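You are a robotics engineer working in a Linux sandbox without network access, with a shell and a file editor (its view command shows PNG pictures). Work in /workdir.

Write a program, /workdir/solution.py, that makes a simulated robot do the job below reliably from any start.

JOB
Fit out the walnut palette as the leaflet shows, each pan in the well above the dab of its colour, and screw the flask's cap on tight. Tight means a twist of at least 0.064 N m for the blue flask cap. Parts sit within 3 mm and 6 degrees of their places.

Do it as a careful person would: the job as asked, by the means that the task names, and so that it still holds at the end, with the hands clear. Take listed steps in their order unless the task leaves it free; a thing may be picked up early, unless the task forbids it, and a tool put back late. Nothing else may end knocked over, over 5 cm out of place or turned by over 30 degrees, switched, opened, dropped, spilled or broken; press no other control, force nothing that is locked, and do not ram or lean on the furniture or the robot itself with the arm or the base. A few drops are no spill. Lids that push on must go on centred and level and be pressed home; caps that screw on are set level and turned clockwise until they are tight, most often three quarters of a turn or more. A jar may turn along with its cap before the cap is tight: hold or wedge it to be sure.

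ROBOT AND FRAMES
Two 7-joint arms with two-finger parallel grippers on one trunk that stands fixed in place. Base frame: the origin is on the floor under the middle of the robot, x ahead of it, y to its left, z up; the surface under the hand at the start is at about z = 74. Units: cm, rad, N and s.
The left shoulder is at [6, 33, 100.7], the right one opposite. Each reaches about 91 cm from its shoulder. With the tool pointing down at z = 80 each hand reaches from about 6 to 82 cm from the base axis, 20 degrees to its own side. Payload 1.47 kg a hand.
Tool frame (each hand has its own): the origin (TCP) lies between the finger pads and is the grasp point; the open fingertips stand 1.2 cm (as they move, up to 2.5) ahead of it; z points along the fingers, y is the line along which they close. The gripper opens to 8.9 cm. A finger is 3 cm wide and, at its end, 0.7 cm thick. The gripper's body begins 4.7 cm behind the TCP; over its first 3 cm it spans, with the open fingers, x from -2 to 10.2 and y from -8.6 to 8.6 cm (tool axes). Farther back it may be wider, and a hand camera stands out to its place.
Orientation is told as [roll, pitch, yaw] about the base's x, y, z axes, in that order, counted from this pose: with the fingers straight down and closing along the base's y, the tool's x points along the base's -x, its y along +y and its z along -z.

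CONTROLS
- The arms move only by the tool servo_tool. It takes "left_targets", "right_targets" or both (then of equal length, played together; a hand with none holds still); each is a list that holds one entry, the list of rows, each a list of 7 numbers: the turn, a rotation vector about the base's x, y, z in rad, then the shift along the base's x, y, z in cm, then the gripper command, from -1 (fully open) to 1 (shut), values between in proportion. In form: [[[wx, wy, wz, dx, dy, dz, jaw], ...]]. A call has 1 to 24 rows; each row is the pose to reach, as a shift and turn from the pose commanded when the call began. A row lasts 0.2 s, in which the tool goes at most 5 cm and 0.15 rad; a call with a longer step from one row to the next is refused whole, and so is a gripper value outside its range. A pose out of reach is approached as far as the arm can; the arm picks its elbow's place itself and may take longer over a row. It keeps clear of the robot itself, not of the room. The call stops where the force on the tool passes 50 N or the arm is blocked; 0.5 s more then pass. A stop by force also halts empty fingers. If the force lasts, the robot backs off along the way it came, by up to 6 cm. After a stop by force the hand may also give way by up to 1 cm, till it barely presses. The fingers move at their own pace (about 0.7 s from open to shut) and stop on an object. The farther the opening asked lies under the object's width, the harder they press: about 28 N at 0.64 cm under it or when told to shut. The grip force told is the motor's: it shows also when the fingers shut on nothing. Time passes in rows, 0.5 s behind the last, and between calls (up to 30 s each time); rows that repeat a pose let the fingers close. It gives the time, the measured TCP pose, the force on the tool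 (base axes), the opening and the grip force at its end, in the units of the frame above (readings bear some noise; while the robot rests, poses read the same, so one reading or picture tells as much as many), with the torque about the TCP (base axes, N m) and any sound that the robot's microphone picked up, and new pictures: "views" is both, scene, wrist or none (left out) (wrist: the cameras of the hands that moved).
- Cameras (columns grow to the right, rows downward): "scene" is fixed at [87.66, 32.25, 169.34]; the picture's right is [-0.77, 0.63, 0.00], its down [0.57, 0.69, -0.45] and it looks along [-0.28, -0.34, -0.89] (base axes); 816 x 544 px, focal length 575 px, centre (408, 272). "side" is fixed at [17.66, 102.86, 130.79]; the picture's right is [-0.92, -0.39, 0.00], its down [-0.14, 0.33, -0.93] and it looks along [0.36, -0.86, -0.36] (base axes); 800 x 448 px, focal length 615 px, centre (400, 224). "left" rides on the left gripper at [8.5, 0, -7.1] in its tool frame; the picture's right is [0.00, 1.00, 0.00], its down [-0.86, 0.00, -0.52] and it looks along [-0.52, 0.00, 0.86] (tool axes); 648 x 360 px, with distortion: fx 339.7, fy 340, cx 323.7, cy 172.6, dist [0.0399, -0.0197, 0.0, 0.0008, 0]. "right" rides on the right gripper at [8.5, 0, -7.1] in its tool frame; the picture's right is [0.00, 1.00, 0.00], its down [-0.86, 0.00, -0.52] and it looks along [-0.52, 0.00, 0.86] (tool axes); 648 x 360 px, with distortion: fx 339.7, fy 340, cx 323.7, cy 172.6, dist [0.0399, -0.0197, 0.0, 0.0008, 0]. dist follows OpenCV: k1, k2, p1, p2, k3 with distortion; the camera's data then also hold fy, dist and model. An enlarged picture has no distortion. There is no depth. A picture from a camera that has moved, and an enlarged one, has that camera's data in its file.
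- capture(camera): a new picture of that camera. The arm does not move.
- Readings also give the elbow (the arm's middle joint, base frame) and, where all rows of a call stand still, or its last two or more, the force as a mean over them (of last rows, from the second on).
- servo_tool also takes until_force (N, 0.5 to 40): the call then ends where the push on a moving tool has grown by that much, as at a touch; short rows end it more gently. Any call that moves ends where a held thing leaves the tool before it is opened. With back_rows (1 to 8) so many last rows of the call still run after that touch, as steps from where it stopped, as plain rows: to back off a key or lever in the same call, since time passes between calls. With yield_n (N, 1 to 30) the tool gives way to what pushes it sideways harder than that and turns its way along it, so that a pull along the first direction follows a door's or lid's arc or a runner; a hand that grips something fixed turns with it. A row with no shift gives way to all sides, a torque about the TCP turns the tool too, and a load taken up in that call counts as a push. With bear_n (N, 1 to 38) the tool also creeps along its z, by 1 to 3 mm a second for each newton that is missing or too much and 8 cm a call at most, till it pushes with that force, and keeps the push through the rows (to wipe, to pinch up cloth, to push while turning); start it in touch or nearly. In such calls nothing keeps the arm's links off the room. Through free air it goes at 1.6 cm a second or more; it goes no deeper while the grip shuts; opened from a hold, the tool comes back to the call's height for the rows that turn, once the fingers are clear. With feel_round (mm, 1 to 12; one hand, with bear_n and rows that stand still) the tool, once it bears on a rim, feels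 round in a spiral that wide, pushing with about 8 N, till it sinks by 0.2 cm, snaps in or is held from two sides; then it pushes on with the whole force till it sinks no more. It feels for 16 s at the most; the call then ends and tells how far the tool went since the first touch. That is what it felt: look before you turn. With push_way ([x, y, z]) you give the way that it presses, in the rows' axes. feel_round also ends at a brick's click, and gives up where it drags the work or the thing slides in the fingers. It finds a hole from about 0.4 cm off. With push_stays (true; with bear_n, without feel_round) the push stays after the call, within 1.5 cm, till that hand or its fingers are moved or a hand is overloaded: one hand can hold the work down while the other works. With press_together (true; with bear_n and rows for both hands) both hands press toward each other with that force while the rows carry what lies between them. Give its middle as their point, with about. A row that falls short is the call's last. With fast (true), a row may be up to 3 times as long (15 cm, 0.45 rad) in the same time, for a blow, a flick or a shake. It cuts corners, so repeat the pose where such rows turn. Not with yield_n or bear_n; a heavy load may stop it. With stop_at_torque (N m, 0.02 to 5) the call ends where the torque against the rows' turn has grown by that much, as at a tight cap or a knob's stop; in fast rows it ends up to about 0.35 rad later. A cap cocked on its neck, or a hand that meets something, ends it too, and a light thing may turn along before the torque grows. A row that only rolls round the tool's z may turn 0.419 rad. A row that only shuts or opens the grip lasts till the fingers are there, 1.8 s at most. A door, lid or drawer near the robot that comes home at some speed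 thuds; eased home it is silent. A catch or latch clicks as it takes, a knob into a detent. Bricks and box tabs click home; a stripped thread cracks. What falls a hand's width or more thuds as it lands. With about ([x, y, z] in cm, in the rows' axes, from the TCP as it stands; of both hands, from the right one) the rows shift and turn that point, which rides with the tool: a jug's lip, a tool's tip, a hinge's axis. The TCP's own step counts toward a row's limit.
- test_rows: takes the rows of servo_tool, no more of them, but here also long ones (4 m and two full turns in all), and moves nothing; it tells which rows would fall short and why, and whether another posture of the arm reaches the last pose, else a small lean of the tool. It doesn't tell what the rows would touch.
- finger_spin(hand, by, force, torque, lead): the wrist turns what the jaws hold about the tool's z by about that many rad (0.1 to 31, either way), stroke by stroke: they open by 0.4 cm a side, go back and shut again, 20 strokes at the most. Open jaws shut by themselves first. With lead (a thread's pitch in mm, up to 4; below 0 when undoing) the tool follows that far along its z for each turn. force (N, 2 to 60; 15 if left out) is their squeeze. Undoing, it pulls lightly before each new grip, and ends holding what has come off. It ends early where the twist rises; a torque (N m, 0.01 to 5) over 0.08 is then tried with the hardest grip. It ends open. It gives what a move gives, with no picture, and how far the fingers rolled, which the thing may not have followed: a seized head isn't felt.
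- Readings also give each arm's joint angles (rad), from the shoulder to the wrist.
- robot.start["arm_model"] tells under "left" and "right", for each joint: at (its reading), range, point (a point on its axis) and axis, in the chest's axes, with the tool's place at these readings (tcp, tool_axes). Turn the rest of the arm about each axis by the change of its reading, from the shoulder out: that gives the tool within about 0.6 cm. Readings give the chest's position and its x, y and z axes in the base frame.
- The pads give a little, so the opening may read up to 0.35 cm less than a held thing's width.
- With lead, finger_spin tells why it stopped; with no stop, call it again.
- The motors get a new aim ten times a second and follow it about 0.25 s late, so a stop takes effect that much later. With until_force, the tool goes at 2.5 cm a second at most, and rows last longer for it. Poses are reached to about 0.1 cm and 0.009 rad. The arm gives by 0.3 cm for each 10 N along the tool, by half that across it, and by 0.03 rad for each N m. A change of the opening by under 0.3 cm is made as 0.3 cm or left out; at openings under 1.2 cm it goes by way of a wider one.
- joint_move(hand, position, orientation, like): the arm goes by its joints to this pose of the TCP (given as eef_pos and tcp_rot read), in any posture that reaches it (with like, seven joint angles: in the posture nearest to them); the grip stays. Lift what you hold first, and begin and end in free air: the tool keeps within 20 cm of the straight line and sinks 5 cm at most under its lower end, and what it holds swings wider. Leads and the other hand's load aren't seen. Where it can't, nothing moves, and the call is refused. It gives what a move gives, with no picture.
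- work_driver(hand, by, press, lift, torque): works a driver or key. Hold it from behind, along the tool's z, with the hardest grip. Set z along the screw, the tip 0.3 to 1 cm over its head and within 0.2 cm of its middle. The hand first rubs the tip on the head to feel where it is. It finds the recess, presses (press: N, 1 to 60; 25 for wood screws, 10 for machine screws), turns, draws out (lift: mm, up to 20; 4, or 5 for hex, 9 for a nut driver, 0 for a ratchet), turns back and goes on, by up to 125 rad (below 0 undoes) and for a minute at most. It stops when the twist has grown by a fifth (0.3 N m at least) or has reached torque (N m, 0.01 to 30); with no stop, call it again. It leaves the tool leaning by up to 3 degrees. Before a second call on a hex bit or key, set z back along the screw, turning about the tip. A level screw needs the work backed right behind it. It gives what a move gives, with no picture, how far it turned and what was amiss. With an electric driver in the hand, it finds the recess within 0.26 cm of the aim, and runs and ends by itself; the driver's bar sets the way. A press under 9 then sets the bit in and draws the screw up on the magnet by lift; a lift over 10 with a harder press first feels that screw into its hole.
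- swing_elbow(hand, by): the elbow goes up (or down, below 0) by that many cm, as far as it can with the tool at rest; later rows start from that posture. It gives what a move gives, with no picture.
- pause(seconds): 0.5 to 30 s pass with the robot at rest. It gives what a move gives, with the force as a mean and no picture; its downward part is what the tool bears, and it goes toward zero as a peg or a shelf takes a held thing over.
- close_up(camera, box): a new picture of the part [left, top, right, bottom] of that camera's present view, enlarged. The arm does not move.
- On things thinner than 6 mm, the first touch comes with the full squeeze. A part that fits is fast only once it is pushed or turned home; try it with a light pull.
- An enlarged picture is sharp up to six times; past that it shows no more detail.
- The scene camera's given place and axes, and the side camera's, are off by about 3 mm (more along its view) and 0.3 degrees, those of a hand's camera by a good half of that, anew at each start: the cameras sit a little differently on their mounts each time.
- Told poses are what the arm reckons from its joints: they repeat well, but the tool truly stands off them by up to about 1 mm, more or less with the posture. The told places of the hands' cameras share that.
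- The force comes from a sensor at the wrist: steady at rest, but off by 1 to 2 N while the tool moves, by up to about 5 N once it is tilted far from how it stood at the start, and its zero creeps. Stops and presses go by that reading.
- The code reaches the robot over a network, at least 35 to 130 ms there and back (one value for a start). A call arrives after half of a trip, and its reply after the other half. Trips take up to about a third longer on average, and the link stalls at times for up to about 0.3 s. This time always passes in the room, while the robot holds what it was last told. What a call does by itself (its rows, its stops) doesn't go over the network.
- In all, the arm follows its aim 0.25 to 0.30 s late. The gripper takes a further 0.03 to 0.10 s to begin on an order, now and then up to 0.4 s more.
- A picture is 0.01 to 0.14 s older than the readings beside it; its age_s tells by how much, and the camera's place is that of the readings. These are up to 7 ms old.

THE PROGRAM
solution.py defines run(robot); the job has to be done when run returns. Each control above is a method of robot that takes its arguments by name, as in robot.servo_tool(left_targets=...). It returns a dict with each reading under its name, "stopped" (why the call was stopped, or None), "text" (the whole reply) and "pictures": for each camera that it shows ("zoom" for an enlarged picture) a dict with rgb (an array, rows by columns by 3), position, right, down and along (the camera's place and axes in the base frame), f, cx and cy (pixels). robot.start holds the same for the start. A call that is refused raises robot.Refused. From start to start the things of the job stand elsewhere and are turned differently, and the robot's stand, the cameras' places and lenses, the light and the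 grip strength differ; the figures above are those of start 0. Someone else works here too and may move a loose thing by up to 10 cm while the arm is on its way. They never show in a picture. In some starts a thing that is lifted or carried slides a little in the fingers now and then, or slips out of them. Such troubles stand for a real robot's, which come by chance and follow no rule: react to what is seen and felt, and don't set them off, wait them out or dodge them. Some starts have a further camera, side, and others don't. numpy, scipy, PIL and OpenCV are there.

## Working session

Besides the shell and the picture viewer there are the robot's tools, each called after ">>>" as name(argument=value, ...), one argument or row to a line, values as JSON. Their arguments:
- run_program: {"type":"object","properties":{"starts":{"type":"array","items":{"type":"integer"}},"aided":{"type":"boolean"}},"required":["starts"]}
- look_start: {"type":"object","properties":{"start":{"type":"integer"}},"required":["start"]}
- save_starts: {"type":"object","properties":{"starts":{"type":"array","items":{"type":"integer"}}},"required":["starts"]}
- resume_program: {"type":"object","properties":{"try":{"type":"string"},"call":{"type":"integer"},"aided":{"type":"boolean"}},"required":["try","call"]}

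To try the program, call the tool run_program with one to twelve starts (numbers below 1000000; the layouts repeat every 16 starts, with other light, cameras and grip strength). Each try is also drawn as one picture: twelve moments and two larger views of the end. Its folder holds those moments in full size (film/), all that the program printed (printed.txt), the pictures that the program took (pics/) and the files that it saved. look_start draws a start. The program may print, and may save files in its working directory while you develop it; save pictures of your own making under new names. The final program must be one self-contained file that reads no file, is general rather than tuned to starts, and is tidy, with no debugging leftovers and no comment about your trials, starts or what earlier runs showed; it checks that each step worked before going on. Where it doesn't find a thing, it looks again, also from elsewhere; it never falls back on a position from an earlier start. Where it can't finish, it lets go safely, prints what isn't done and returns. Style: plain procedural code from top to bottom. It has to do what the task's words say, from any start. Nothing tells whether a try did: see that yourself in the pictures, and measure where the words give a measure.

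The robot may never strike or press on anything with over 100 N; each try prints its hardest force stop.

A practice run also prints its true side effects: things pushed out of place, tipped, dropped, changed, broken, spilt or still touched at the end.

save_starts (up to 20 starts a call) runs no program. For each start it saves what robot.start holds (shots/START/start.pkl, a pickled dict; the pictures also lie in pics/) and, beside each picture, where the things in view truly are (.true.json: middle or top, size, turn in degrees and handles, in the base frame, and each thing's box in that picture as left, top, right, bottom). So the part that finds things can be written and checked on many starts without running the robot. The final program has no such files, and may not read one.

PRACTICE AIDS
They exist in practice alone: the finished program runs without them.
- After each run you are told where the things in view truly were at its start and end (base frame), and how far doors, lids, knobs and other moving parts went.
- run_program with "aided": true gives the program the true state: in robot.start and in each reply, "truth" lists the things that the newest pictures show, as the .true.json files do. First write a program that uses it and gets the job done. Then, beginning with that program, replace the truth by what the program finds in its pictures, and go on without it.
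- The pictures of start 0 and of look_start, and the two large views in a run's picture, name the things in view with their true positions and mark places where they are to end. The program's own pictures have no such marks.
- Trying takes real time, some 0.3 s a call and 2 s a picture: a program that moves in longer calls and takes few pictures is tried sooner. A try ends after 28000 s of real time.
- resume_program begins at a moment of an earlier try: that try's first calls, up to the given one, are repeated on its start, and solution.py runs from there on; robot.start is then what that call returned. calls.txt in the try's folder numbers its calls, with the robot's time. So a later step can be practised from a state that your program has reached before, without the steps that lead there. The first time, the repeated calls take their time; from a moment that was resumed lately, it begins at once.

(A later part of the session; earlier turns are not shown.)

```bash
cd /workdir && ls dev tmp runs | head -150 && wc -l dev/p*.py && cat dev/build.py dev/ed.py dev/dbg.py
```

```text
dev:
base.py
build.py
dbg.py
ed.py
exp1.py
kin0.py
off.py
p0_head.py
p1_vision.py
p2_find.py
p3_arm.py
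p4_plan.py
p5_job.py
t1.py
t2.py
t3.py
t4.py
t5.py
util.py

runs:
002_start6
003_start0
004_start0
005_start0
006_start0
007_start0
009_start17
009_start18
009_start19
009_start20
009_start21
009_start23
009_start26
009_start27
009_start28
009_start29
009_start30
009_start31
010_start1
010_start4
011_start1
012_start0
012_start10
012_start11
012_start2
012_start3
012_start5
012_start6
012_start7
012_start8
012_start9
013_start12
013_start13
013_start14
013_start15
013_start17
013_start19

tmp:
a.png
a1.py
a2.py
a3.py
a4.py
b.png
col.pkl
map17.png
map18.png
map19.png
map20.png
map21.png
map23.png
map26.png
map27.png
map28.png
map29.png
map30.png
map31.png
o.png
o1
o2
show.py
summ.py
x1.py
x2.py
x3.py
x4.py
x5.py
x6.py
x7.py
x8.py
x9.py
y1.py
y2.py
y3.py
  115 dev/p0_head.py
  215 dev/p1_vision.py
  188 dev/p2_find.py
  176 dev/p3_arm.py
  150 dev/p4_plan.py
  312 dev/p5_job.py
 1156 total
import sys,glob,re
src=''.join(open(f).read() for f in sorted(glob.glob('/workdir/dev/p[0-9]_*.py')))
if 'final' in sys.argv:
    src=''.join(l for l in src.splitlines(True) if not l.rstrip().endswith('# DBG'))
    src=src.replace('.Refused as refusal:','.Refused:')
else:
    src+='\n\n'+open('/workdir/dev/dbg.py').read()
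    for f in sys.argv[1:]: src+='\n'+open(f).read()
compile(src,'solution.py','exec'); open('/workdir/solution.py','w').write(src); print(len(src.splitlines()),'lines')
def sub(f,*pairs):
    f='/workdir/dev/'+f; s=open(f).read()
    for a,b in zip(pairs[::2],pairs[1::2]):
        assert s.count(a)==1,(f,s.count(a),a[:80]); s=s.replace(a,b)
    open(f,'w').write(s)
def between(f,a,b,new):
    f='/workdir/dev/'+f; s=open(f).read(); i=s.index(a); j=s.index(b,i) if b else len(s)
    open(f,'w').write(s[:i]+new+s[j:])
import pickle, time
np.set_printoptions(precision=3, suppress=True, linewidth=250)
class Log:
    def __init__(s,robot):
        s.r=robot; s.start=robot.start; s.Refused=robot.Refused; s.log=[('start',{},s.strip(robot.start))]
    def strip(s,r):
        o={k:v for k,v in r.items() if k!='pictures'}
        o['pictures']={c:{a:b for a,b in p.items() if a!='rgb'} for c,p in (r.get('pictures') or {}).items()}
        return o
    def __getattr__(s,n):
        f=getattr(s.r,n)
        def g(**k):
            r=f(**k); s.log.append((n,k,s.strip(r)))
            if len(s.log)%40==0: s.save()
            return r
        return g
    def save(s): pickle.dump(s.log,open('log.pkl','wb'))
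def say(job,*a): print('[%d %.0f]'%(len(getattr(job.get('robot'),'log',[]))-1,job.get('t',0)),*a,flush=True)
```

```bash
cd /workdir && cat dev/p0_head.py dev/p1_vision.py
```

```text
"""Fits out the walnut palette in the leaflet's order and screws the flask's cap on.

Lengths are in cm. A pose is a 4 x 4 matrix in the base frame; a part's origin is the middle of its foot.
"""
import itertools

import cv2
import numpy as np
from scipy.ndimage import grey_closing, grey_erosion, grey_opening
from scipy.optimize import linear_sum_assignment
from scipy.spatial.transform import Rotation


# ---------------------------------------------------------------- geometry

def turn(vector):
    return cv2.Rodrigues(np.asarray(vector, float))[0]


def turn_vector(matrix):
    return Rotation.from_matrix(matrix[:3, :3]).as_rotvec()


def pose(place=(0, 0, 0), vector=(0, 0, 0)):
    matrix = np.eye(4)
    matrix[:3, :3], matrix[:3, 3] = turn(vector), place
    return matrix


def level(x, y, z, yaw):
    return pose((x, y, z), (0, 0, yaw))


def shifted(matrix, shift):
    return pose(shift) @ matrix


def apply(matrix, points):
    return np.asarray(points, float) @ matrix[:3, :3].T + matrix[:3, 3]


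def yaw_of(matrix):
    return np.arctan2(matrix[1, 0] - matrix[0, 1], matrix[0, 0] + matrix[1, 1])


def apart(first, second):
    return np.linalg.norm(first[:2, 3] - second[:2, 3])


def wrap(angle):
    return (angle + np.pi) % (2 * np.pi) - np.pi


def box(length, width, low, high, radius=0.0, x=0.0, y=0.0):
    """Corner points of a box whose edges are rounded with this radius."""
    ways = np.array([way for way in itertools.product((0, 0.5, 1), repeat=3) if max(way) == 1] if radius else [(1., 1, 1)])
    corner = np.array([length, width, high - low]) / 2 - radius + radius * ways / np.linalg.norm(ways, axis=1)[:, None]
    return np.vstack([corner * signs for signs in itertools.product((-1, 1), repeat=3)]) + (x, y, (low + high) / 2)


def drum(radius, low, high, x=0.0, y=0.0):
    angles = np.arange(40) * np.pi / 20
    return np.array([(x + radius * np.cos(a), y + radius * np.sin(a), z) for a in angles for z in {low, high}])


def rod(*stations):
    """A round body along x at the brush's height, from pairs of x and radius."""
    angles = np.arange(20) * np.pi / 10
    return np.array([(x, radius * np.cos(a), 0.6 + radius * np.sin(a)) for x, radius in stations for a in angles])


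# ---------------------------------------------------------------- the kit

TABLE_Z = 74.0
PALETTE_HEIGHT = 2.0
WARM = ('purple', 'pink', 'red', 'orange', 'yellow')
COOL = ('black', 'brown', 'blue', 'teal', 'green')
WELLS = [(x, y) for y in (1.3, -4.5) for x in (-0.2, -2.7, -5.2, -7.7, -10.2)]
DAB_BELOW_WELL = 2.15

# Every shape is a list of convex bodies; a later body hides the earlier ones.
SHAPES = {
    'pan': [box(1.9, 3.0, 0, 1.14, 0.1), box(1.62, 2.72, 1.14, 1.18)],
    'dish': [box(4.0, 8.0, 0, 1.4, 0.12)] + [box(3.34, 2.22, 1.36, 1.36, y=y) for y in (-2.55, 0, 2.55)],
    'sponge': [box(4.0, 2.4, 0, 2.2, 0.33)],
    'sponge squeezed across': [box(4.0, 2.1, 0, 2.2, 0.33)],
    'sponge squeezed along': [box(3.65, 2.4, 0, 2.2, 0.33)],
    'brush': [rod((-6.25, 0.48), (-2, 0.56), (1.73, 0.6)), rod((1.73, 0.52), (3.75, 0.36)),
              rod((3.75, 0.36), (4.6, 0.4), (6.25, 0.03))],
    'cup': [drum(1.9, 0, 3.2), drum(1.82, 3.2, 3.2), drum(1.6, 3.2, 3.2)],
    'flask': [box(2.4, 4.4, 0, 5.2, 0.31), drum(0.85, 5.2, 6.4), drum(0.85, 6.4, 6.4)],
    'cap': [np.vstack([drum(1.25, 0, 1.45), drum(1.15, 1.55, 1.55)])],
    'fingers': [box(3.16, 0.76, -4.9, 1.09, 0.05, y=y) for y in (-4.83, 4.83)],
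    'palette': [box(25.6, 15.8, 0, 2), box(25.6, 15.8, 2, 2), box(12.76, 1.28, 2, 2, x=-5.2, y=6.0),
                box(4.12, 2.52, 2, 2, x=4.3, y=5.3), box(4.12, 8.12, 2, 2, x=4.3, y=-2.1),
                box(2.52, 4.52, 2, 2, x=9.8, y=3.7), drum(1.98, 2, 2, x=9.8, y=-3.5)]
               + [box(2.02, 3.12, 2, 2, x=x, y=y) for x, y in WELLS]
               + [box(12.5, 1.0, 2.02, 2.02, x=-5.2, y=y - DAB_BELOW_WELL) for y in (1.3, -4.5)],
}
SIZES = {kind: np.ptp(np.vstack(bodies), axis=0) for kind, bodies in SHAPES.items()}
# Turn about the upright axis after which a thing looks the same; 0 for round things.
PERIODS = {'pan': np.pi, 'dish': np.pi, 'sponge': np.pi, 'flask': np.pi, 'brush': 2 * np.pi, 'palette': 2 * np.pi,
           'cup': 0, 'cap': 0}

# Colours on a scale where the table is a grey of 0.45.
COLOURS = {'purple': (0.43, 0.26, 0.58), 'pink': (0.82, 0.5, 0.64), 'red': (0.73, 0.2, 0.2), 'orange': (0.86, 0.49, 0.2),
           'yellow': (0.91, 0.83, 0.21), 'black': (0.18, 0.17, 0.17), 'brown': (0.47, 0.29, 0.19), 'blue': (0.21, 0.31, 0.7),
           'teal': (0.21, 0.58, 0.58), 'green': (0.28, 0.54, 0.22), 'sponge': (0.87, 0.69, 0.28), 'cap': (0.15, 0.27, 0.58),
           'brush': (0.55, 0.15, 0.15), 'dish': (0.62, 0.61, 0.59), 'flask': (0.84, 0.84, 0.83), 'cup': (0.35, 0.35, 0.35)}
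KINDS = {name: 'pan' if name in WARM + COOL else name for name in COLOURS}
# The middle of each pocket on the palette, and how deep the pockets are.
POCKETS = {'dish': (4.3, -2.1), 'sponge': (4.3, 5.3), 'brush': (-5.2, 6.0), 'cup': (9.8, -3.5), 'flask': (9.8, 3.7)}
DEPTHS = {'pan': 0.4, 'dish': 0.4, 'sponge': 0.8, 'brush': 0.4, 'cup': 0.8, 'flask': 1.4, 'cap': 0.55}
# How far over a part's foot the fingertips stay.
GRIP_HEIGHTS = {'pan': 0.53, 'dish': 0.6, 'sponge': 0.95, 'brush': 0.2, 'cup': 1.6, 'flask': 2.3, 'cap': 0.35}


# ---------------------------------------------------------------- pictures and edge fitting

def prepare(shot, tool, width):
    """A picture without distortion, with its edge directions and the fingers that stand in it."""
    lens = np.array([[shot['f'], 0, shot['cx'] - 0.5], [0, shot.get('fy', shot['f']), shot['cy'] - 0.5], [0, 0, 1]])
    rgb = np.asarray(shot['rgb'], np.float32)
    if shot.get('dist') is not None:
        maps = cv2.initUndistortRectifyMap(lens, np.array(shot['dist'], float), None, lens, rgb.shape[1::-1], cv2.CV_32FC1)
        rgb = np.clip(cv2.remap(rgb, *maps, cv2.INTER_CUBIC, borderMode=cv2.BORDER_REPLICATE), 0, 255)
    soft = cv2.GaussianBlur(rgb, (0, 0), 0.7)
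    tone = np.log(soft + 25)
    tone = 0.6 * tone.mean(axis=2, keepdims=True) + 1.4 * (tone - tone.mean(axis=2, keepdims=True))
    across, down = cv2.Sobel(tone, -1, 1, 0) / 8, cv2.Sobel(tone, -1, 0, 1) / 8
    xx, yy, xy = (across * across).sum(axis=2), (down * down).sum(axis=2), (across * down).sum(axis=2)
    tip = fingertip(width)
    knuckle = max(2.0, 3.6 - width / 4)
    finger = np.vstack([box(3.3, 1.3, tip + 0.2, tip + 0.2, y=width / 2 + 0.45),
                        box(3.6, knuckle, tip - 5.0, tip - 5.0, y=width / 2 - 0.2 + knuckle / 2)])
    return {'rgb': rgb, 'soft': soft, 'slope': np.sqrt(xx + yy), 'eye': np.array(shot['position'], float),
            'field': np.dstack([xx - yy, 2 * xy]) / (xx + yy + 0.015 ** 2)[..., None],
            'matrix': lens @ np.array([shot['right'], shot['down'], shot['along']], float),
            'tool': tool, 'floor': 0.0, 'fingers': [apply(tool, finger * (1, side, 1)) for side in (-1, 1)]}


def fingertip(width):
    """How far the fingertips stand ahead of the TCP at this opening."""
    return np.sqrt(5.5 ** 2 - (width / 2 - 0.9) ** 2) - 3.0


def project(picture, points):
    rays = (points - picture['eye']) @ picture['matrix'].T
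    return rays[..., :2] / np.maximum(rays[..., 2:], 1e-3)


def on_plane(picture, pixels, z):
    rays = np.column_stack([pixels, np.ones(len(pixels))]) @ np.linalg.inv(picture['matrix']).T
    return picture['eye'] + rays * (z - picture['eye'][2]) / np.minimum(rays[:, 2:], -1e-3)


def in_frame(picture, pixels):
    return np.all((pixels > 7) & (pixels < np.array(picture['rgb'].shape[1::-1]) - 8), axis=-1)


def sample(image, pixels):
    spots = np.ascontiguousarray(pixels, np.float32).reshape(len(pixels), -1, 2)
    values = cv2.remap(image, spots, None, cv2.INTER_LINEAR, borderMode=cv2.BORDER_REPLICATE)
    return values.reshape(pixels.shape[:-1] + image.shape[2:])


def bearing(picture, points):
    """Where the lines of sight to these points cross a level plane 1 cm under the camera."""
    rays = points - picture['eye']
    return rays[:, :2] / np.maximum(-rays[:, 2:], 0.3)


def rim(picture, body):
    """The corners of a convex body that make its outline, counterclockwise."""
    return body[cv2.convexHull(bearing(picture, body).astype(np.float32), returnPoints=False)[:, 0]]


def behind(picture, corners, points, margin=0.0):
    """Which points lie within the outline with these corners, widened by the margin (rad)."""
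    ring, spots = bearing(picture, corners), bearing(picture, points)
    sides = np.roll(ring, -1, axis=0) - ring
    outward = sides[:, ::-1] * (1, -1) / (np.linalg.norm(sides, axis=1)[:, None] + 1e-12)
    return np.all(spots @ outward.T - (ring * outward).sum(axis=1) < margin + 1e-9, axis=1)


def in_sight(picture, points, cover):
    seen = in_frame(picture, project(picture, points)) & (points[:, 2] > picture['floor'])
    for body in cover:
        seen &= ~behind(picture, rim(picture, body), points, 0.008)
    return seen


def bodies_of(kind, where):
    return [apply(where, body) for body in SHAPES[kind]]


def outline(picture, kind, where, spacing):
    """Points along the edges that a thing shows in this picture, and the edges' directions."""
    points, ways = np.zeros((0, 3)), np.zeros((0, 3))
    for body in SHAPES[kind]:
        corners = rim(picture, apply(where, body))
        if len(points) and np.ptp(body[:, 2]):
            clear = ~behind(picture, corners, points, 0.002)
            points, ways = points[clear], ways[clear]
        sides = np.roll(corners, -1, axis=0) - corners
        lengths = np.linalg.norm(sides, axis=1) + 1e-9
        ends = np.cumsum(lengths)
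        along = np.arange(spacing / 2, ends[-1], spacing)
        side = np.searchsorted(ends, along)
        way = sides[side] / lengths[side, None]
        points = np.vstack([points, corners[side] + way * (along - ends[side] + lengths[side])[:, None]])
        ways = np.vstack([ways, way])
    return points, ways


def normals_at(picture, points, ways):
    steps = project(picture, points + 0.01 * ways) - project(picture, points)
    return steps[:, ::-1] * (1, -1) / (np.linalg.norm(steps, axis=1)[:, None] + 1e-12)


def doubled(normals):
    return np.column_stack([normals[:, 0] ** 2 - normals[:, 1] ** 2, 2 * normals[:, 0] * normals[:, 1]])


def support(picture, kind, where, cover):
    """How well the picture's edges bear out this pose (up to 1), and the share of the outline in sight."""
    points, ways = outline(picture, kind, where, 0.2)
    seen = in_sight(picture, points, cover)
    if seen.sum() < 8:
        return 0.0, 0.0
    points, ways = points[seen], ways[seen]
    agreement = sample(picture['field'], project(picture, points)) * doubled(normals_at(picture, points, ways))
    return agreement.sum(axis=1).mean(), seen.mean()


def search(picture, kind, guesses, axes, radius, step, cover=()):
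    """The score and pose that do best among the guesses, each shifted by up to the radius along two axes."""
    line = np.arange(-round(radius / step), round(radius / step) + 1) * step
    shifts = np.array(list(itertools.product(line, line))) @ axes
    field = cv2.GaussianBlur(picture['field'], (0, 0), 0.4 * step * pixels_per_cm(picture, guesses[0]))
    field[painted(picture, cover)] = field[[0, -1]] = field[:, [0, -1]] = 0
    best = (-1.0, guesses[0])
    for guess in guesses:
        points, ways = outline(picture, kind, guess, SIZES[kind].max() / 14)
        values = sample(field, project(picture, points + shifts[:, None]))
        scores = values.reshape(len(shifts), -1) @ doubled(normals_at(picture, points, ways)).ravel() / len(points)
        if scores.max() > best[0]:
            best = (scores.max(), shifted(guess, shifts[scores.argmax()]))
    return best


def search_level(picture, kind, guess, yaws, radius, step, cover):
    guesses = [pose(guess[:3, 3], (0, 0, yaw)) @ shifted(guess, -guess[:3, 3]) for yaw in yaws]
    return search(picture, kind, guesses, np.eye(3)[:2], radius, step, cover)


def pixels_per_cm(picture, where):
    return np.linalg.norm(np.cross(*picture['matrix'][::2])) / np.linalg.norm(where[:3, 3] - picture['eye'])


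def edge_offsets(picture, pixels, normals, reach):
    """Along each normal: how far off the nearest clear edge lies, in pixels, and how much to trust it."""
    offsets = np.arange(-np.ceil(2 * reach) - 3, np.ceil(2 * reach) + 3.5, 0.5)
    lines = pixels[:, None] + offsets[:, None] * normals[:, None]
    profile = sum(sample(picture['soft'], lines + side * normals[:, None, ::-1] * (1, -1)) for side in (-1, 0, 1)) / 3
    slope = np.linalg.norm(profile[:, 2:] - profile[:, :-2], axis=2)
    before, middle, after = slope[:, :-2], slope[:, 1:-1], slope[:, 2:]
    trust = middle ** 2 / (middle ** 2 + 6.0 ** 2) * ((middle >= before) & (middle > after))
    pick = np.arange(len(pixels)), (trust * middle ** 0.3 * np.exp(-0.5 * (offsets[2:-2] / reach) ** 2)).argmax(axis=1)
    fine = 0.25 * (before - after)[pick] / np.minimum((before - 2 * middle + after)[pick], -1e-6)
    return offsets[2:-2][pick[1]] + np.clip(fine, -0.25, 0.25), trust[pick]


def fit(views, kind, start, spread, prior=None, reach=0.2):
    """Draws a thing's outline onto the edges of the views, which are pairs of a picture and what hides things in it.

    The spread tells how far it may shift along and turn about its own axes, counted from the prior pose.
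    """
    where, prior = start, start if prior is None else prior
    for share in (1, 1, 0.7, 0.5, 0.35, 0.25, 0.2, 0.2):
        away = np.linalg.inv(prior) @ where
        matrix = np.diag(1 / np.square(spread))
        vector = -matrix @ np.r_[away[:3, 3], turn_vector(away)]
        for picture, cover in views:
            scale = pixels_per_cm(picture, where)
            points, ways = outline(picture, kind, where, max(3 / scale, SIZES[kind].max() / 150))
            seen = in_sight(picture, points, cover)
            if seen.sum() < 8:
                continue
            points, normals = points[seen], normals_at(picture, points[seen], ways[seen])
            pixels, window = project(picture, points), max(1.0, share * reach * scale)
            offsets, trust = edge_offsets(picture, pixels, normals, window)
            motions = [np.tile(axis, (len(points), 1)) for axis in where[:3, :3].T]
            motions += [np.cross(axis, points - where[:3, 3]) for axis in where[:3, :3].T]
            slopes = np.column_stack([((project(picture, points + 1e-4 * motion) - pixels) * normals).sum(axis=1) * 1e4
                                      for motion in motions])
            weights = 0.3 * trust / (1 + (offsets / (0.7 * window)) ** 2) ** 2
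            matrix += slopes.T @ (slopes * weights[:, None])
            vector += slopes.T @ (offsets * weights)
        change = np.linalg.solve(matrix, vector)
        where = where @ pose(change[:3], change[3:])
    return where


def painted(picture, bodies):
    mask = np.zeros(picture['rgb'].shape[:2], np.uint8)
    for body in bodies:
        pixels = project(picture, rim(picture, body))
        if np.abs(pixels).max() < 1e4:
            cv2.fillConvexPoly(mask, (pixels * 8).round().astype(np.int32), 1, shift=3)
    return mask > 0


def find_table(picture):
    """Marks the large, smooth, grey parts of a picture, and notes their colour as its white."""
    tone = np.log(cv2.GaussianBlur(picture['rgb'], (0, 0), 1.5) + 10)
    tint = tone[..., ::2] - tone[..., 1:2]
    picture['open'] = ~painted(picture, picture['fingers'])
    smooth = (cv2.GaussianBlur(picture['slope'], (0, 0), 1.0) < 0.022) & picture['open']
    plain = smooth & (np.abs(tint).max(axis=2) < 0.2)
    grey, light = np.median(tint[plain], axis=0), np.median(tone[plain])
    off = np.linalg.norm(tint - grey, axis=2)
    _, labels, stats, _ = cv2.connectedComponentsWithStats((smooth & (off < 0.18)).astype(np.uint8), connectivity=4)
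    least = 40 * (340 / (picture['eye'][2] - TABLE_Z)) ** 2
    table = np.zeros(smooth.shape, bool)
    for label in np.flatnonzero(stats[1:, cv2.CC_STAT_AREA] > least) + 1:
        part = labels == label
        if np.percentile(off[part], 20) < 0.05 and np.percentile(tone[part], 80) > light - 0.8:
            table |= part
    picture['table'], picture['white'] = table, np.exp([grey[0], 0, grey[1]])
```

```bash
cd /workdir && cat dev/p2_find.py dev/p3_arm.py
```

```text
# ---------------------------------------------------------------- finding things

ON_TABLE = (1.0, 1.0, 0.03, 0.002, 0.002, 0.3)
CELL = 0.5
CELLS = np.dstack(np.meshgrid(np.arange(15, 105, CELL), np.arange(-80, 80, CELL), TABLE_Z, indexing='ij')).reshape(180, 320, 3)


def colour_at(picture, points):
    return np.median(sample(picture['rgb'], project(picture, points)), axis=0)


def colour_misfit(picture, seen, beside, ground, name):
    """How far a colour seen is from the named one, allowing for glare and overexposure, next to a grey of known shade."""
    light = (beside / picture['white']).mean()
    glare = np.array([0, 0.02, 0.05, 0.1, 0.16, 0.25, 0.4, 0.6, 0.9])[:, None, None]
    gain = np.linspace(-0.3, 0.3, 13)[:, None]
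    expected = light * picture['white'] * np.exp(gain) * ((np.power(COLOURS[name], 2.2) + glare) / (ground ** 2.2 + glare)) ** (1 / 2.2)
    misfit = np.linalg.norm(np.minimum(expected, 250) - np.minimum(seen, 250), axis=2) * ground / light
    return (misfit + 0.25 * np.abs(gain.T)).min()


def judge(picture, kind, where):
    """For every part of this kind: how well it explains what the picture shows at this pose."""
    shape = painted(picture, bodies_of(kind, where))
    distance = cv2.distanceTransform((~shape).astype(np.uint8), cv2.DIST_L2, 3) / pixels_per_cm(picture, where)
    around = (distance > 0.7) & (distance < 1.1) & picture['open']
    table = around & picture['table']
    beside = np.median(picture['rgb'][table if table.any() else picture['table']], axis=0)
    patch = np.array([(x, y, SIZES[kind][2]) for x in (-0.4, 0, 0.4) for y in (-0.7, -0.3, 0, 0.3, 0.7)])
    if kind == 'brush':
        patch = np.array([(x, 0, 0.6) for x in np.arange(-5.5, 1.5, 0.5)])
    seen = colour_at(picture, apply(where, patch))
    merit = support(picture, kind, where, picture['fingers'])[0] - 0.4 * max(0.0, 0.8 - table.sum() / max(around.sum(), 1))
    if kind == 'pan':
        paint = cv2.dilate(painted(picture, bodies_of(kind, where)[1:]).astype(np.uint8), np.ones((3, 3), np.uint8)) > 0
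        wall = picture['rgb'][shape & ~paint] / picture['white']
        if len(wall) > 8:
            merit -= max(0.0, np.median(np.ptp(wall, axis=1) / (wall.max(axis=1) + 1)) - 0.35)
    misfits = {name: colour_misfit(picture, seen, beside, 0.45, name) for name in KINDS if KINDS[name] == kind}
    merits = {name: merit - (0.3 if kind in ('cup', 'dish') else 2) * min(misfit, 0.25) for name, misfit in misfits.items()}
    return merits, pixels_per_cm(picture, where) ** 2 * (0.15 if np.sort(seen)[1] > 240 else 1.0)


def patches(mask, size):
    """Areas and middles of the parts of a mask that are wider than this many pixels."""
    disc = cv2.getStructuringElement(cv2.MORPH_ELLIPSE, (size, size))
    count, labels, _, middles = cv2.connectedComponentsWithStats(cv2.erode(mask.astype(np.uint8), disc), connectivity=4)
    areas = np.bincount(cv2.dilate(labels.astype(np.float32), disc).astype(int).ravel(), minlength=count)
    return list(zip(areas[1:], middles[1:]))


def sightings(picture, kinds):
    """Merits, kinds and poses that may explain the patches which break the table's grey."""
    mask = ~picture['table'] & picture['open']
    spots = patches(mask, 5)
    for width in (1.3, 2.4):
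        spots += [(area, middle) for area, middle in patches(mask, int(width * 340 / (picture['eye'][2] - TABLE_Z)) | 1)
                  if all(np.linalg.norm(middle - other) > 5 or area < 0.6 * size for size, other in spots)]
    found = []
    for (area, middle), kind in itertools.product(spots, kinds):
        x, y, _ = on_plane(picture, [middle], TABLE_Z + SIZES[kind][2] / 2)[0]
        guess = level(x, y, TABLE_Z, 0)
        expected = cv2.dilate(painted(picture, bodies_of(kind, guess)).astype(np.uint8), np.ones((5, 5), np.uint8)).sum()
        if not 0.55 * expected < area < 2.6 * expected or pixels_per_cm(picture, guess) < 4.5:
            continue
        yaws = np.arange(0, PERIODS[kind] or 0.01, 0.45 / SIZES[kind][:2].max())
        score, where = search_level(picture, kind, guess, yaws, 1.2, 0.2, picture['fingers'])
        if score > 0.35:
            where = fit([(picture, picture['fingers'])], kind, where, ON_TABLE)
            merit = max(judge(picture, kind, where)[0].values())
            if merit > 0.35 and support(picture, kind, where, picture['fingers'])[1] > 0.8:
                found.append((merit, kind, where))
    return found


def review(thing, picture):
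    """Adds what a picture tells about a thing, and returns False if the table is bare in its place."""
    kind, fingers = thing['kind'], picture['fingers']
    if support(picture, kind, thing['pose'], fingers)[1] < 0.8 or pixels_per_cm(picture, thing['pose']) < 4.5:
        return True
    where = search_level(picture, kind, thing['pose'], (0,), 0.6, 0.15, fingers)[1]
    where = fit([(picture, fingers)], kind, where, ON_TABLE)
    edges = support(picture, kind, where, fingers)[0]
    if edges < 0.3 and picture['table'][painted(picture, bodies_of(kind, thing['pose']))].mean() > 0.7:
        return False
    merits, weight = judge(picture, kind, where)
    share = weight / (weight + thing['weight'])
    thing['merits'] = {name: share * merit + (1 - share) * thing['merits'].get(name, 0) for name, merit in merits.items()}
    thing['weight'] = min(thing['weight'] + weight, 400)
    if edges > 0.5 and share > 0.25:
        thing['pose'] = where
    return True


def absorb(job, pictures):
    """Brings the chart of the table and the list of loose things up to date."""
    kinds = sorted({KINDS[name] for name in KINDS if name not in job['placed']})
    found = []
    for picture in pictures:
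        find_table(picture)
        pixels = project(picture, CELLS).reshape(-1, 2)
        inside = np.flatnonzero(in_frame(picture, pixels))
        columns, rows = pixels[inside].round().astype(int).T
        job['seen'].flat[inside] += picture['open'][rows, columns]
        job['bare'].flat[inside] += picture['table'][rows, columns]
        found += sightings(picture, kinds) if picture['table'].any() else []
    for _, kind, where in sorted(found, key=lambda sighting: -sighting[0]):
        twins = [thing for thing in job['things'] if thing['kind'] == kind and apart(thing['pose'], where) < 2]
        if not any(apart(thing['pose'], where) < 0.7 and yaw_gap(kind, thing['pose'], where) < 0.2 for thing in twins):
            job['things'].append({'kind': kind, 'pose': where, 'merits': {}, 'weight': 0.0})
    job['things'] = [thing for thing in job['things']
                     if all(review(thing, picture) for picture in pictures if picture['table'].any()) and thing['merits']]


def yaw_gap(kind, first, second):
    period = PERIODS[kind]
    return abs(wrap((yaw_of(first) - yaw_of(second)) * 2 * np.pi / period)) * period / (2 * np.pi) if period else 0.0


def loose_parts(job):
    """Which of the things seen is which of the parts that are still to be placed."""
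    things = []
    for thing in sorted(job['things'], key=lambda thing: -max(thing['merits'].values())):
        if all(apart(thing['pose'], other['pose']) > 1.7 for other in things):
            things.append(thing)
    names = [name for name in KINDS if name not in job['placed'] and name != job['held']]
    gains = np.array([[max(0.0, thing['merits'].get(name, 0) - 0.45) for thing in things] for name in names])
    gains = gains.reshape(len(names), len(things))
    return {names[i]: things[j] for i, j in zip(*linear_sum_assignment(-gains)) if gains[i, j] > 0}


def placed_bodies(job, palette, leave=None):
    return [body for name, where in job['placed'].items() if name != leave for body in bodies_of(KINDS[name], palette @ where)]


def track_palette(job, picture, guess, cover, radius=0.8):
    """Notes the palette's pose if the picture shows it close to the guess."""
    guess = level(*guess[:2, 3], TABLE_Z, yaw_of(guess))
    cover = cover + placed_bodies(job, guess)
    found = search_level(picture, 'palette', guess, np.arange(-4, 5) * 0.015 * radius, radius, 0.1 * radius + 0.04, cover)[1]
    fits = [fit([(picture, cover)], 'palette', start, (1.0, 1.0, 0.1, 0.003, 0.003, 0.1)) for start in (guess, found)]
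    (edges, share), where = max(((support(picture, 'palette', where, cover), where) for where in fits), key=lambda entry: entry[0])
    job['quality'] = (edges, share)  # DBG
    if edges > 0.5 and share > 0.06:
        job['palette'] = where
        return True
    return False


def find_palette(job, pictures, cover=()):
    """Tries the walnut-coloured patches of the palette's size, the likeliest first."""
    tries = []
    for picture in pictures:
        tone = np.log(picture['soft'] / picture['white'] + 10)
        wood = ((tone[..., 0] - tone[..., 1] > 0.15) & picture['open']).astype(np.uint8)
        for area, middle in patches(cv2.morphologyEx(wood, cv2.MORPH_CLOSE, np.ones((11, 11), np.uint8)), 15):
            guess = level(*on_plane(picture, [middle], TABLE_Z + PALETTE_HEIGHT)[0, :2], TABLE_Z, 0)
            fill = area / painted(picture, bodies_of('palette', guess)[:1]).sum(initial=1)
            if 0.4 < fill < 1.5 and in_frame(picture, middle) and pixels_per_cm(picture, guess) > 5:
                tries.append((abs(fill - 1) + 0.02 * np.linalg.norm(guess[:2, 3] - (55, 0)), picture, guess))
    for _, picture, guess in sorted(tries, key=lambda entry: entry[0])[:8]:
        hidden = picture['fingers'] + list(cover)
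        score, where = search_level(picture, 'palette', guess, np.arange(0, 2 * np.pi, 0.05), 6.0, 0.5, hidden)
        if score > 0.2 and support(picture, 'palette', where, hidden)[1] > 0.4 and track_palette(job, picture, where, hidden):
            return True
    return False


def read_dabs(job, pictures):
    """The well that belongs to each colour. Where the dabs are hard to make out, the leaflet's plan tips the scale."""
    colours = WARM + COOL
    misfits, weights = -0.04 * np.eye(10), np.ones(10)
    for picture in pictures:
        if support(picture, 'palette', job['palette'], picture['fingers'])[1] < 0.4:
            continue
        where = fit([(picture, picture['fingers'])], 'palette', job['palette'], ON_TABLE, reach=0.4)
        for well, (x, y) in enumerate(WELLS):
            dab, paper = [apply(where, [(x + dx, y - DAB_BELOW_WELL + dy, PALETTE_HEIGHT) for dx in steps for dy in (-0.1, 0, 0.1)])
                          for steps in ((-0.3, 0, 0.3), (-1.15, 1.15))]
            if in_sight(picture, paper, picture['fingers']).all():
                seen, beside = colour_at(picture, dab), colour_at(picture, paper)
                weight = 0.1 if beside.min() > 240 else 1.0
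                misfits[well] += weight * np.array([colour_misfit(picture, seen, beside, 0.85, name) for name in colours])
                misfits[well, well] -= 0.04 * weight
                weights[well] += weight
    return {colours[colour]: WELLS[well] for well, colour in zip(*linear_sum_assignment(misfits / weights[:, None]))}


# ---------------------------------------------------------------- the arms

HANDS = {'left': 1, 'right': -1}
OPEN = 8.9
DOWN = np.diag([-1.0, 1.0, -1.0, 1.0])


def arm_of(start, hand):
    model, chest = start['arm_model'][hand], pose(start['chest position'])
    chest[:3, :3] = np.array(start['chest axes']).T
    tool = pose(model['tcp'])
    tool[:3, :3] = np.array(model['tool_axes']).T
    return {'at': np.array(model['at']), 'range': np.array(model['range']), 'points': apply(chest, model['point']),
            'axes': np.array(model['axis']) @ chest[:3, :3].T, 'tool': chest @ tool}


def forward(arm, joints):
    """The tool's pose at these joint angles, and how it changes with each of them."""
    chain, axes, points = np.eye(4), [], []
    for axis, point, angle in zip(arm['axes'], arm['points'], joints - arm['at']):
        axes.append(chain[:3, :3] @ axis)
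        points.append(apply(chain, point))
        link = pose(vector=axis * angle)
        link[:3, 3] = point - link[:3, :3] @ point
        chain = chain @ link
    tool = chain @ arm['tool']
    return tool, np.hstack([np.cross(axes, tool[:3, 3] - points), 30 * np.array(axes)]).T


def azimuth(arm, tool):
    return np.arctan2(*(tool[1::-1, 3] - arm['points'][0, 1::-1]))


def posture(arm, tool):
    """Joint angles that reach this pose with the elbow on top, or None."""
    joints, free = np.array([0, 0.3, 0, 1.7, 0, 1.3, 0]), [0, 1, 3, 4, 5, 6]
    joints[0] = (azimuth(arm, tool) - azimuth(arm, forward(arm, joints)[0])) * np.sign(arm['axes'][0, 2])
    reached, slopes = forward(arm, joints)
    joints[6] = np.arctan2(tool[:3, 0] @ reached[:3, 1], tool[:3, 0] @ reached[:3, 0]) * np.sign(slopes[3:, 6] @ reached[:3, 2])
    for _ in range(14):
        reached, slopes = forward(arm, joints)
        error = np.r_[tool[:3, 3] - reached[:3, 3], 30 * turn_vector(tool[:3, :3] @ reached[:3, :3].T)]
        if np.linalg.norm(error) < 0.05:
            joints[6] = wrap(joints[6])
            return joints if np.all((joints > arm['range'][:, 0] + 0.05) & (joints < arm['range'][:, 1] - 0.05)) else None
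        change = np.linalg.solve(slopes[:, free].T @ slopes[:, free] + np.eye(6), slopes[:, free].T @ error)
        joints[free] += change / max(1, np.abs(change).max() / 0.4)
    return None


def camera_pose(shot):
    matrix = pose(shot['position'])
    matrix[:3, :3] = np.array([shot['right'], shot['down'], shot['along']]).T
    return matrix


def note_readings(job, reply):
    for hand, arm in job['arms'].items():
        arm['now'] = pose(reply[hand + '_eef_pos'], Rotation.from_euler('xyz', reply[hand + '_tcp_rot']).as_rotvec()) @ DOWN
        arm['width'] = reply[hand + '_width']
        arm['joints'] = np.array(reply[hand + '_joint angles'])  # DBG
    job['t'] = reply['t']  # DBG
    return reply


def look(job, hand, part=None):
    """A picture from a hand's camera, enlarged to a part [left, top, right, bottom] of its view if one is given."""
    arm, robot = job['arms'][hand], job['robot']
    shot = robot.close_up(camera=hand, box=part)['pictures']['zoom'] if part else robot.capture(camera=hand)['pictures'][hand]
    arm['now'] = camera_pose(shot) @ np.linalg.inv(arm['mount'])
    picture = prepare(shot, arm['now'], arm['width'])
    picture['eye'] -= arm['now'][:3, :3] @ arm['offset']
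    return picture


def look_closely(job, hand, picture, points):
    height, width = picture['rgb'].shape[:2]
    pixels = np.clip(project(picture, points), 0, (width, height))
    half = np.clip(0.58 * (np.ptp(pixels, axis=0) / (width, height)).max(), 0.15, 0.5) * np.array([width, height])
    middle = np.clip((pixels.min(axis=0) + pixels.max(axis=0)) / 2, half, (width, height) - half)
    return look(job, hand, [int(edge) for edge in np.r_[middle - half, middle + half]])


def lean_and_wrist(arm, tool):
    """The tool's lean as a level rotation vector, and how far its camera is turned from pointing away from the shoulder."""
    lean = np.cross((0, 0, -1), tool[:3, 2])
    lean /= np.sinc(np.arccos(np.clip(-tool[2, 2], -1, 1)) / np.pi)
    camera = turn(-lean) @ tool[:3, 0]
    return lean, wrap(np.arctan2(camera[1], camera[0]) - azimuth(arm, tool))


def between(arm, start, goal, step):
    """Poses along the straight line to the goal, turning the way that the wrist's range allows."""
    (lean, wrist), (last_lean, last_wrist) = lean_and_wrist(arm, start), lean_and_wrist(arm, goal)
    yaw, last_yaw = azimuth(arm, start) + wrist + np.pi, azimuth(arm, goal) + last_wrist + np.pi
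    angle = abs(last_yaw - yaw) + np.linalg.norm(last_lean - lean)
    count = int(max(np.linalg.norm(goal[:3, 3] - start[:3, 3]) / step, angle / 0.12)) + 1
    return [pose(start[:3, 3] + share * (goal[:3, 3] - start[:3, 3]), lean + share * (last_lean - lean))
            @ level(0, 0, 0, yaw + share * (last_yaw - yaw)) @ DOWN for share in np.arange(1, count + 1) / count]


def send(job, hand, poses, **options):
    arm = job['arms'][hand]
    rows = [[*turn_vector(where[:3, :3] @ arm['now'][:3, :3].T), *(where[:3, 3] - arm['now'][:3, 3]), arm['jaw']] for where in poses]
    return note_readings(job, job['robot'].servo_tool(**{hand + '_targets': [np.array(rows).tolist()]}, **options))


def glide(job, hand, goal, step=3.5, **options):
    """Moves the tool straight to the goal. Returns False if something stopped it."""
    arm = job['arms'][hand]
    for _ in range(6):
        path = between(arm, arm['now'], goal, step)
        reply = send(job, hand, path[:24], **options)
        if reply['stopped']:
            say(job, 'stop', hand, reply['stopped'], arm['now'][:3, 3], goal[:3, 3], arm['joints']) if not options else None  # DBG
            return False
        if len(path) <= 24:
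            return True
    return False


def rise(job, hand, height):
    return glide(job, hand, shifted(job['arms'][hand]['now'], (0, 0, height)), 2.0)


def set_opening(job, hand, width):
    arm = job['arms'][hand]
    arm['jaw'] = float(np.clip(1 - 2 * width / OPEN, -1, 1))
    send(job, hand, [arm['now']])
    return arm['width']


def staging(arm, tool):
    """An upright pose in free air, above the tool's pose or nearer to the shoulder."""
    shoulder, heading = arm['points'][0, :2], azimuth(arm, tool)
    radius = np.clip(np.linalg.norm(tool[:2, 3] - shoulder), 28, 60)
    x, y = shoulder + radius * np.array([np.cos(heading), np.sin(heading)])
    wrist = np.clip(lean_and_wrist(arm, tool)[1], -2.75, 2.75)
    return level(x, y, max(tool[2, 3], TABLE_Z + 22), heading + wrist + np.pi) @ DOWN


def swing(job, hand, goal):
    """Takes an empty hand through free air to a high pose, by its joints."""
    arm = job['arms'][hand]
    if arm['now'][2, 3] < TABLE_Z + 20:
        if arm['now'][2, 3] < TABLE_Z + 9.5:
            rise(job, hand, TABLE_Z + 10 - arm['now'][2, 3])
        glide(job, hand, staging(arm, arm['now']))
    joints = posture(arm, goal)
    try:
        orientation = Rotation.from_matrix((goal @ DOWN)[:3, :3]).as_euler('xyz')
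        reply = job['robot'].joint_move(hand=hand, position=goal[:3, 3].tolist(), orientation=orientation.tolist(),
                                        **({} if joints is None else {'like': joints.tolist()}))
    except job['robot'].Refused as refusal:
        say(job, 'refused', hand, goal[:3, 3], refusal)  # DBG
        return glide(job, hand, goal)
    return not note_readings(job, reply)['stopped']


def park(job, hand):
    goal = level(33, 43 * HANDS[hand], TABLE_Z + 31, 1.2 * HANDS[hand]) @ DOWN
    if np.linalg.norm(job['arms'][hand]['now'][:3, 3] - goal[:3, 3]) > 2:
        swing(job, hand, goal)


def travel(job, hand, goal):
    """Parks the other hand and takes this empty one to the goal from above."""
    arm = job['arms'][hand]
    park(job, 'left' if hand == 'right' else 'right')
    above = staging(arm, goal)
    near = apart(arm['now'], goal) < 4 and len(between(arm, arm['now'], goal, 3.5)) < 5
    if not near and not swing(job, hand, above):
        return False
    return (not near and np.allclose(above, goal, atol=0.01)) or glide(job, hand, goal)
```

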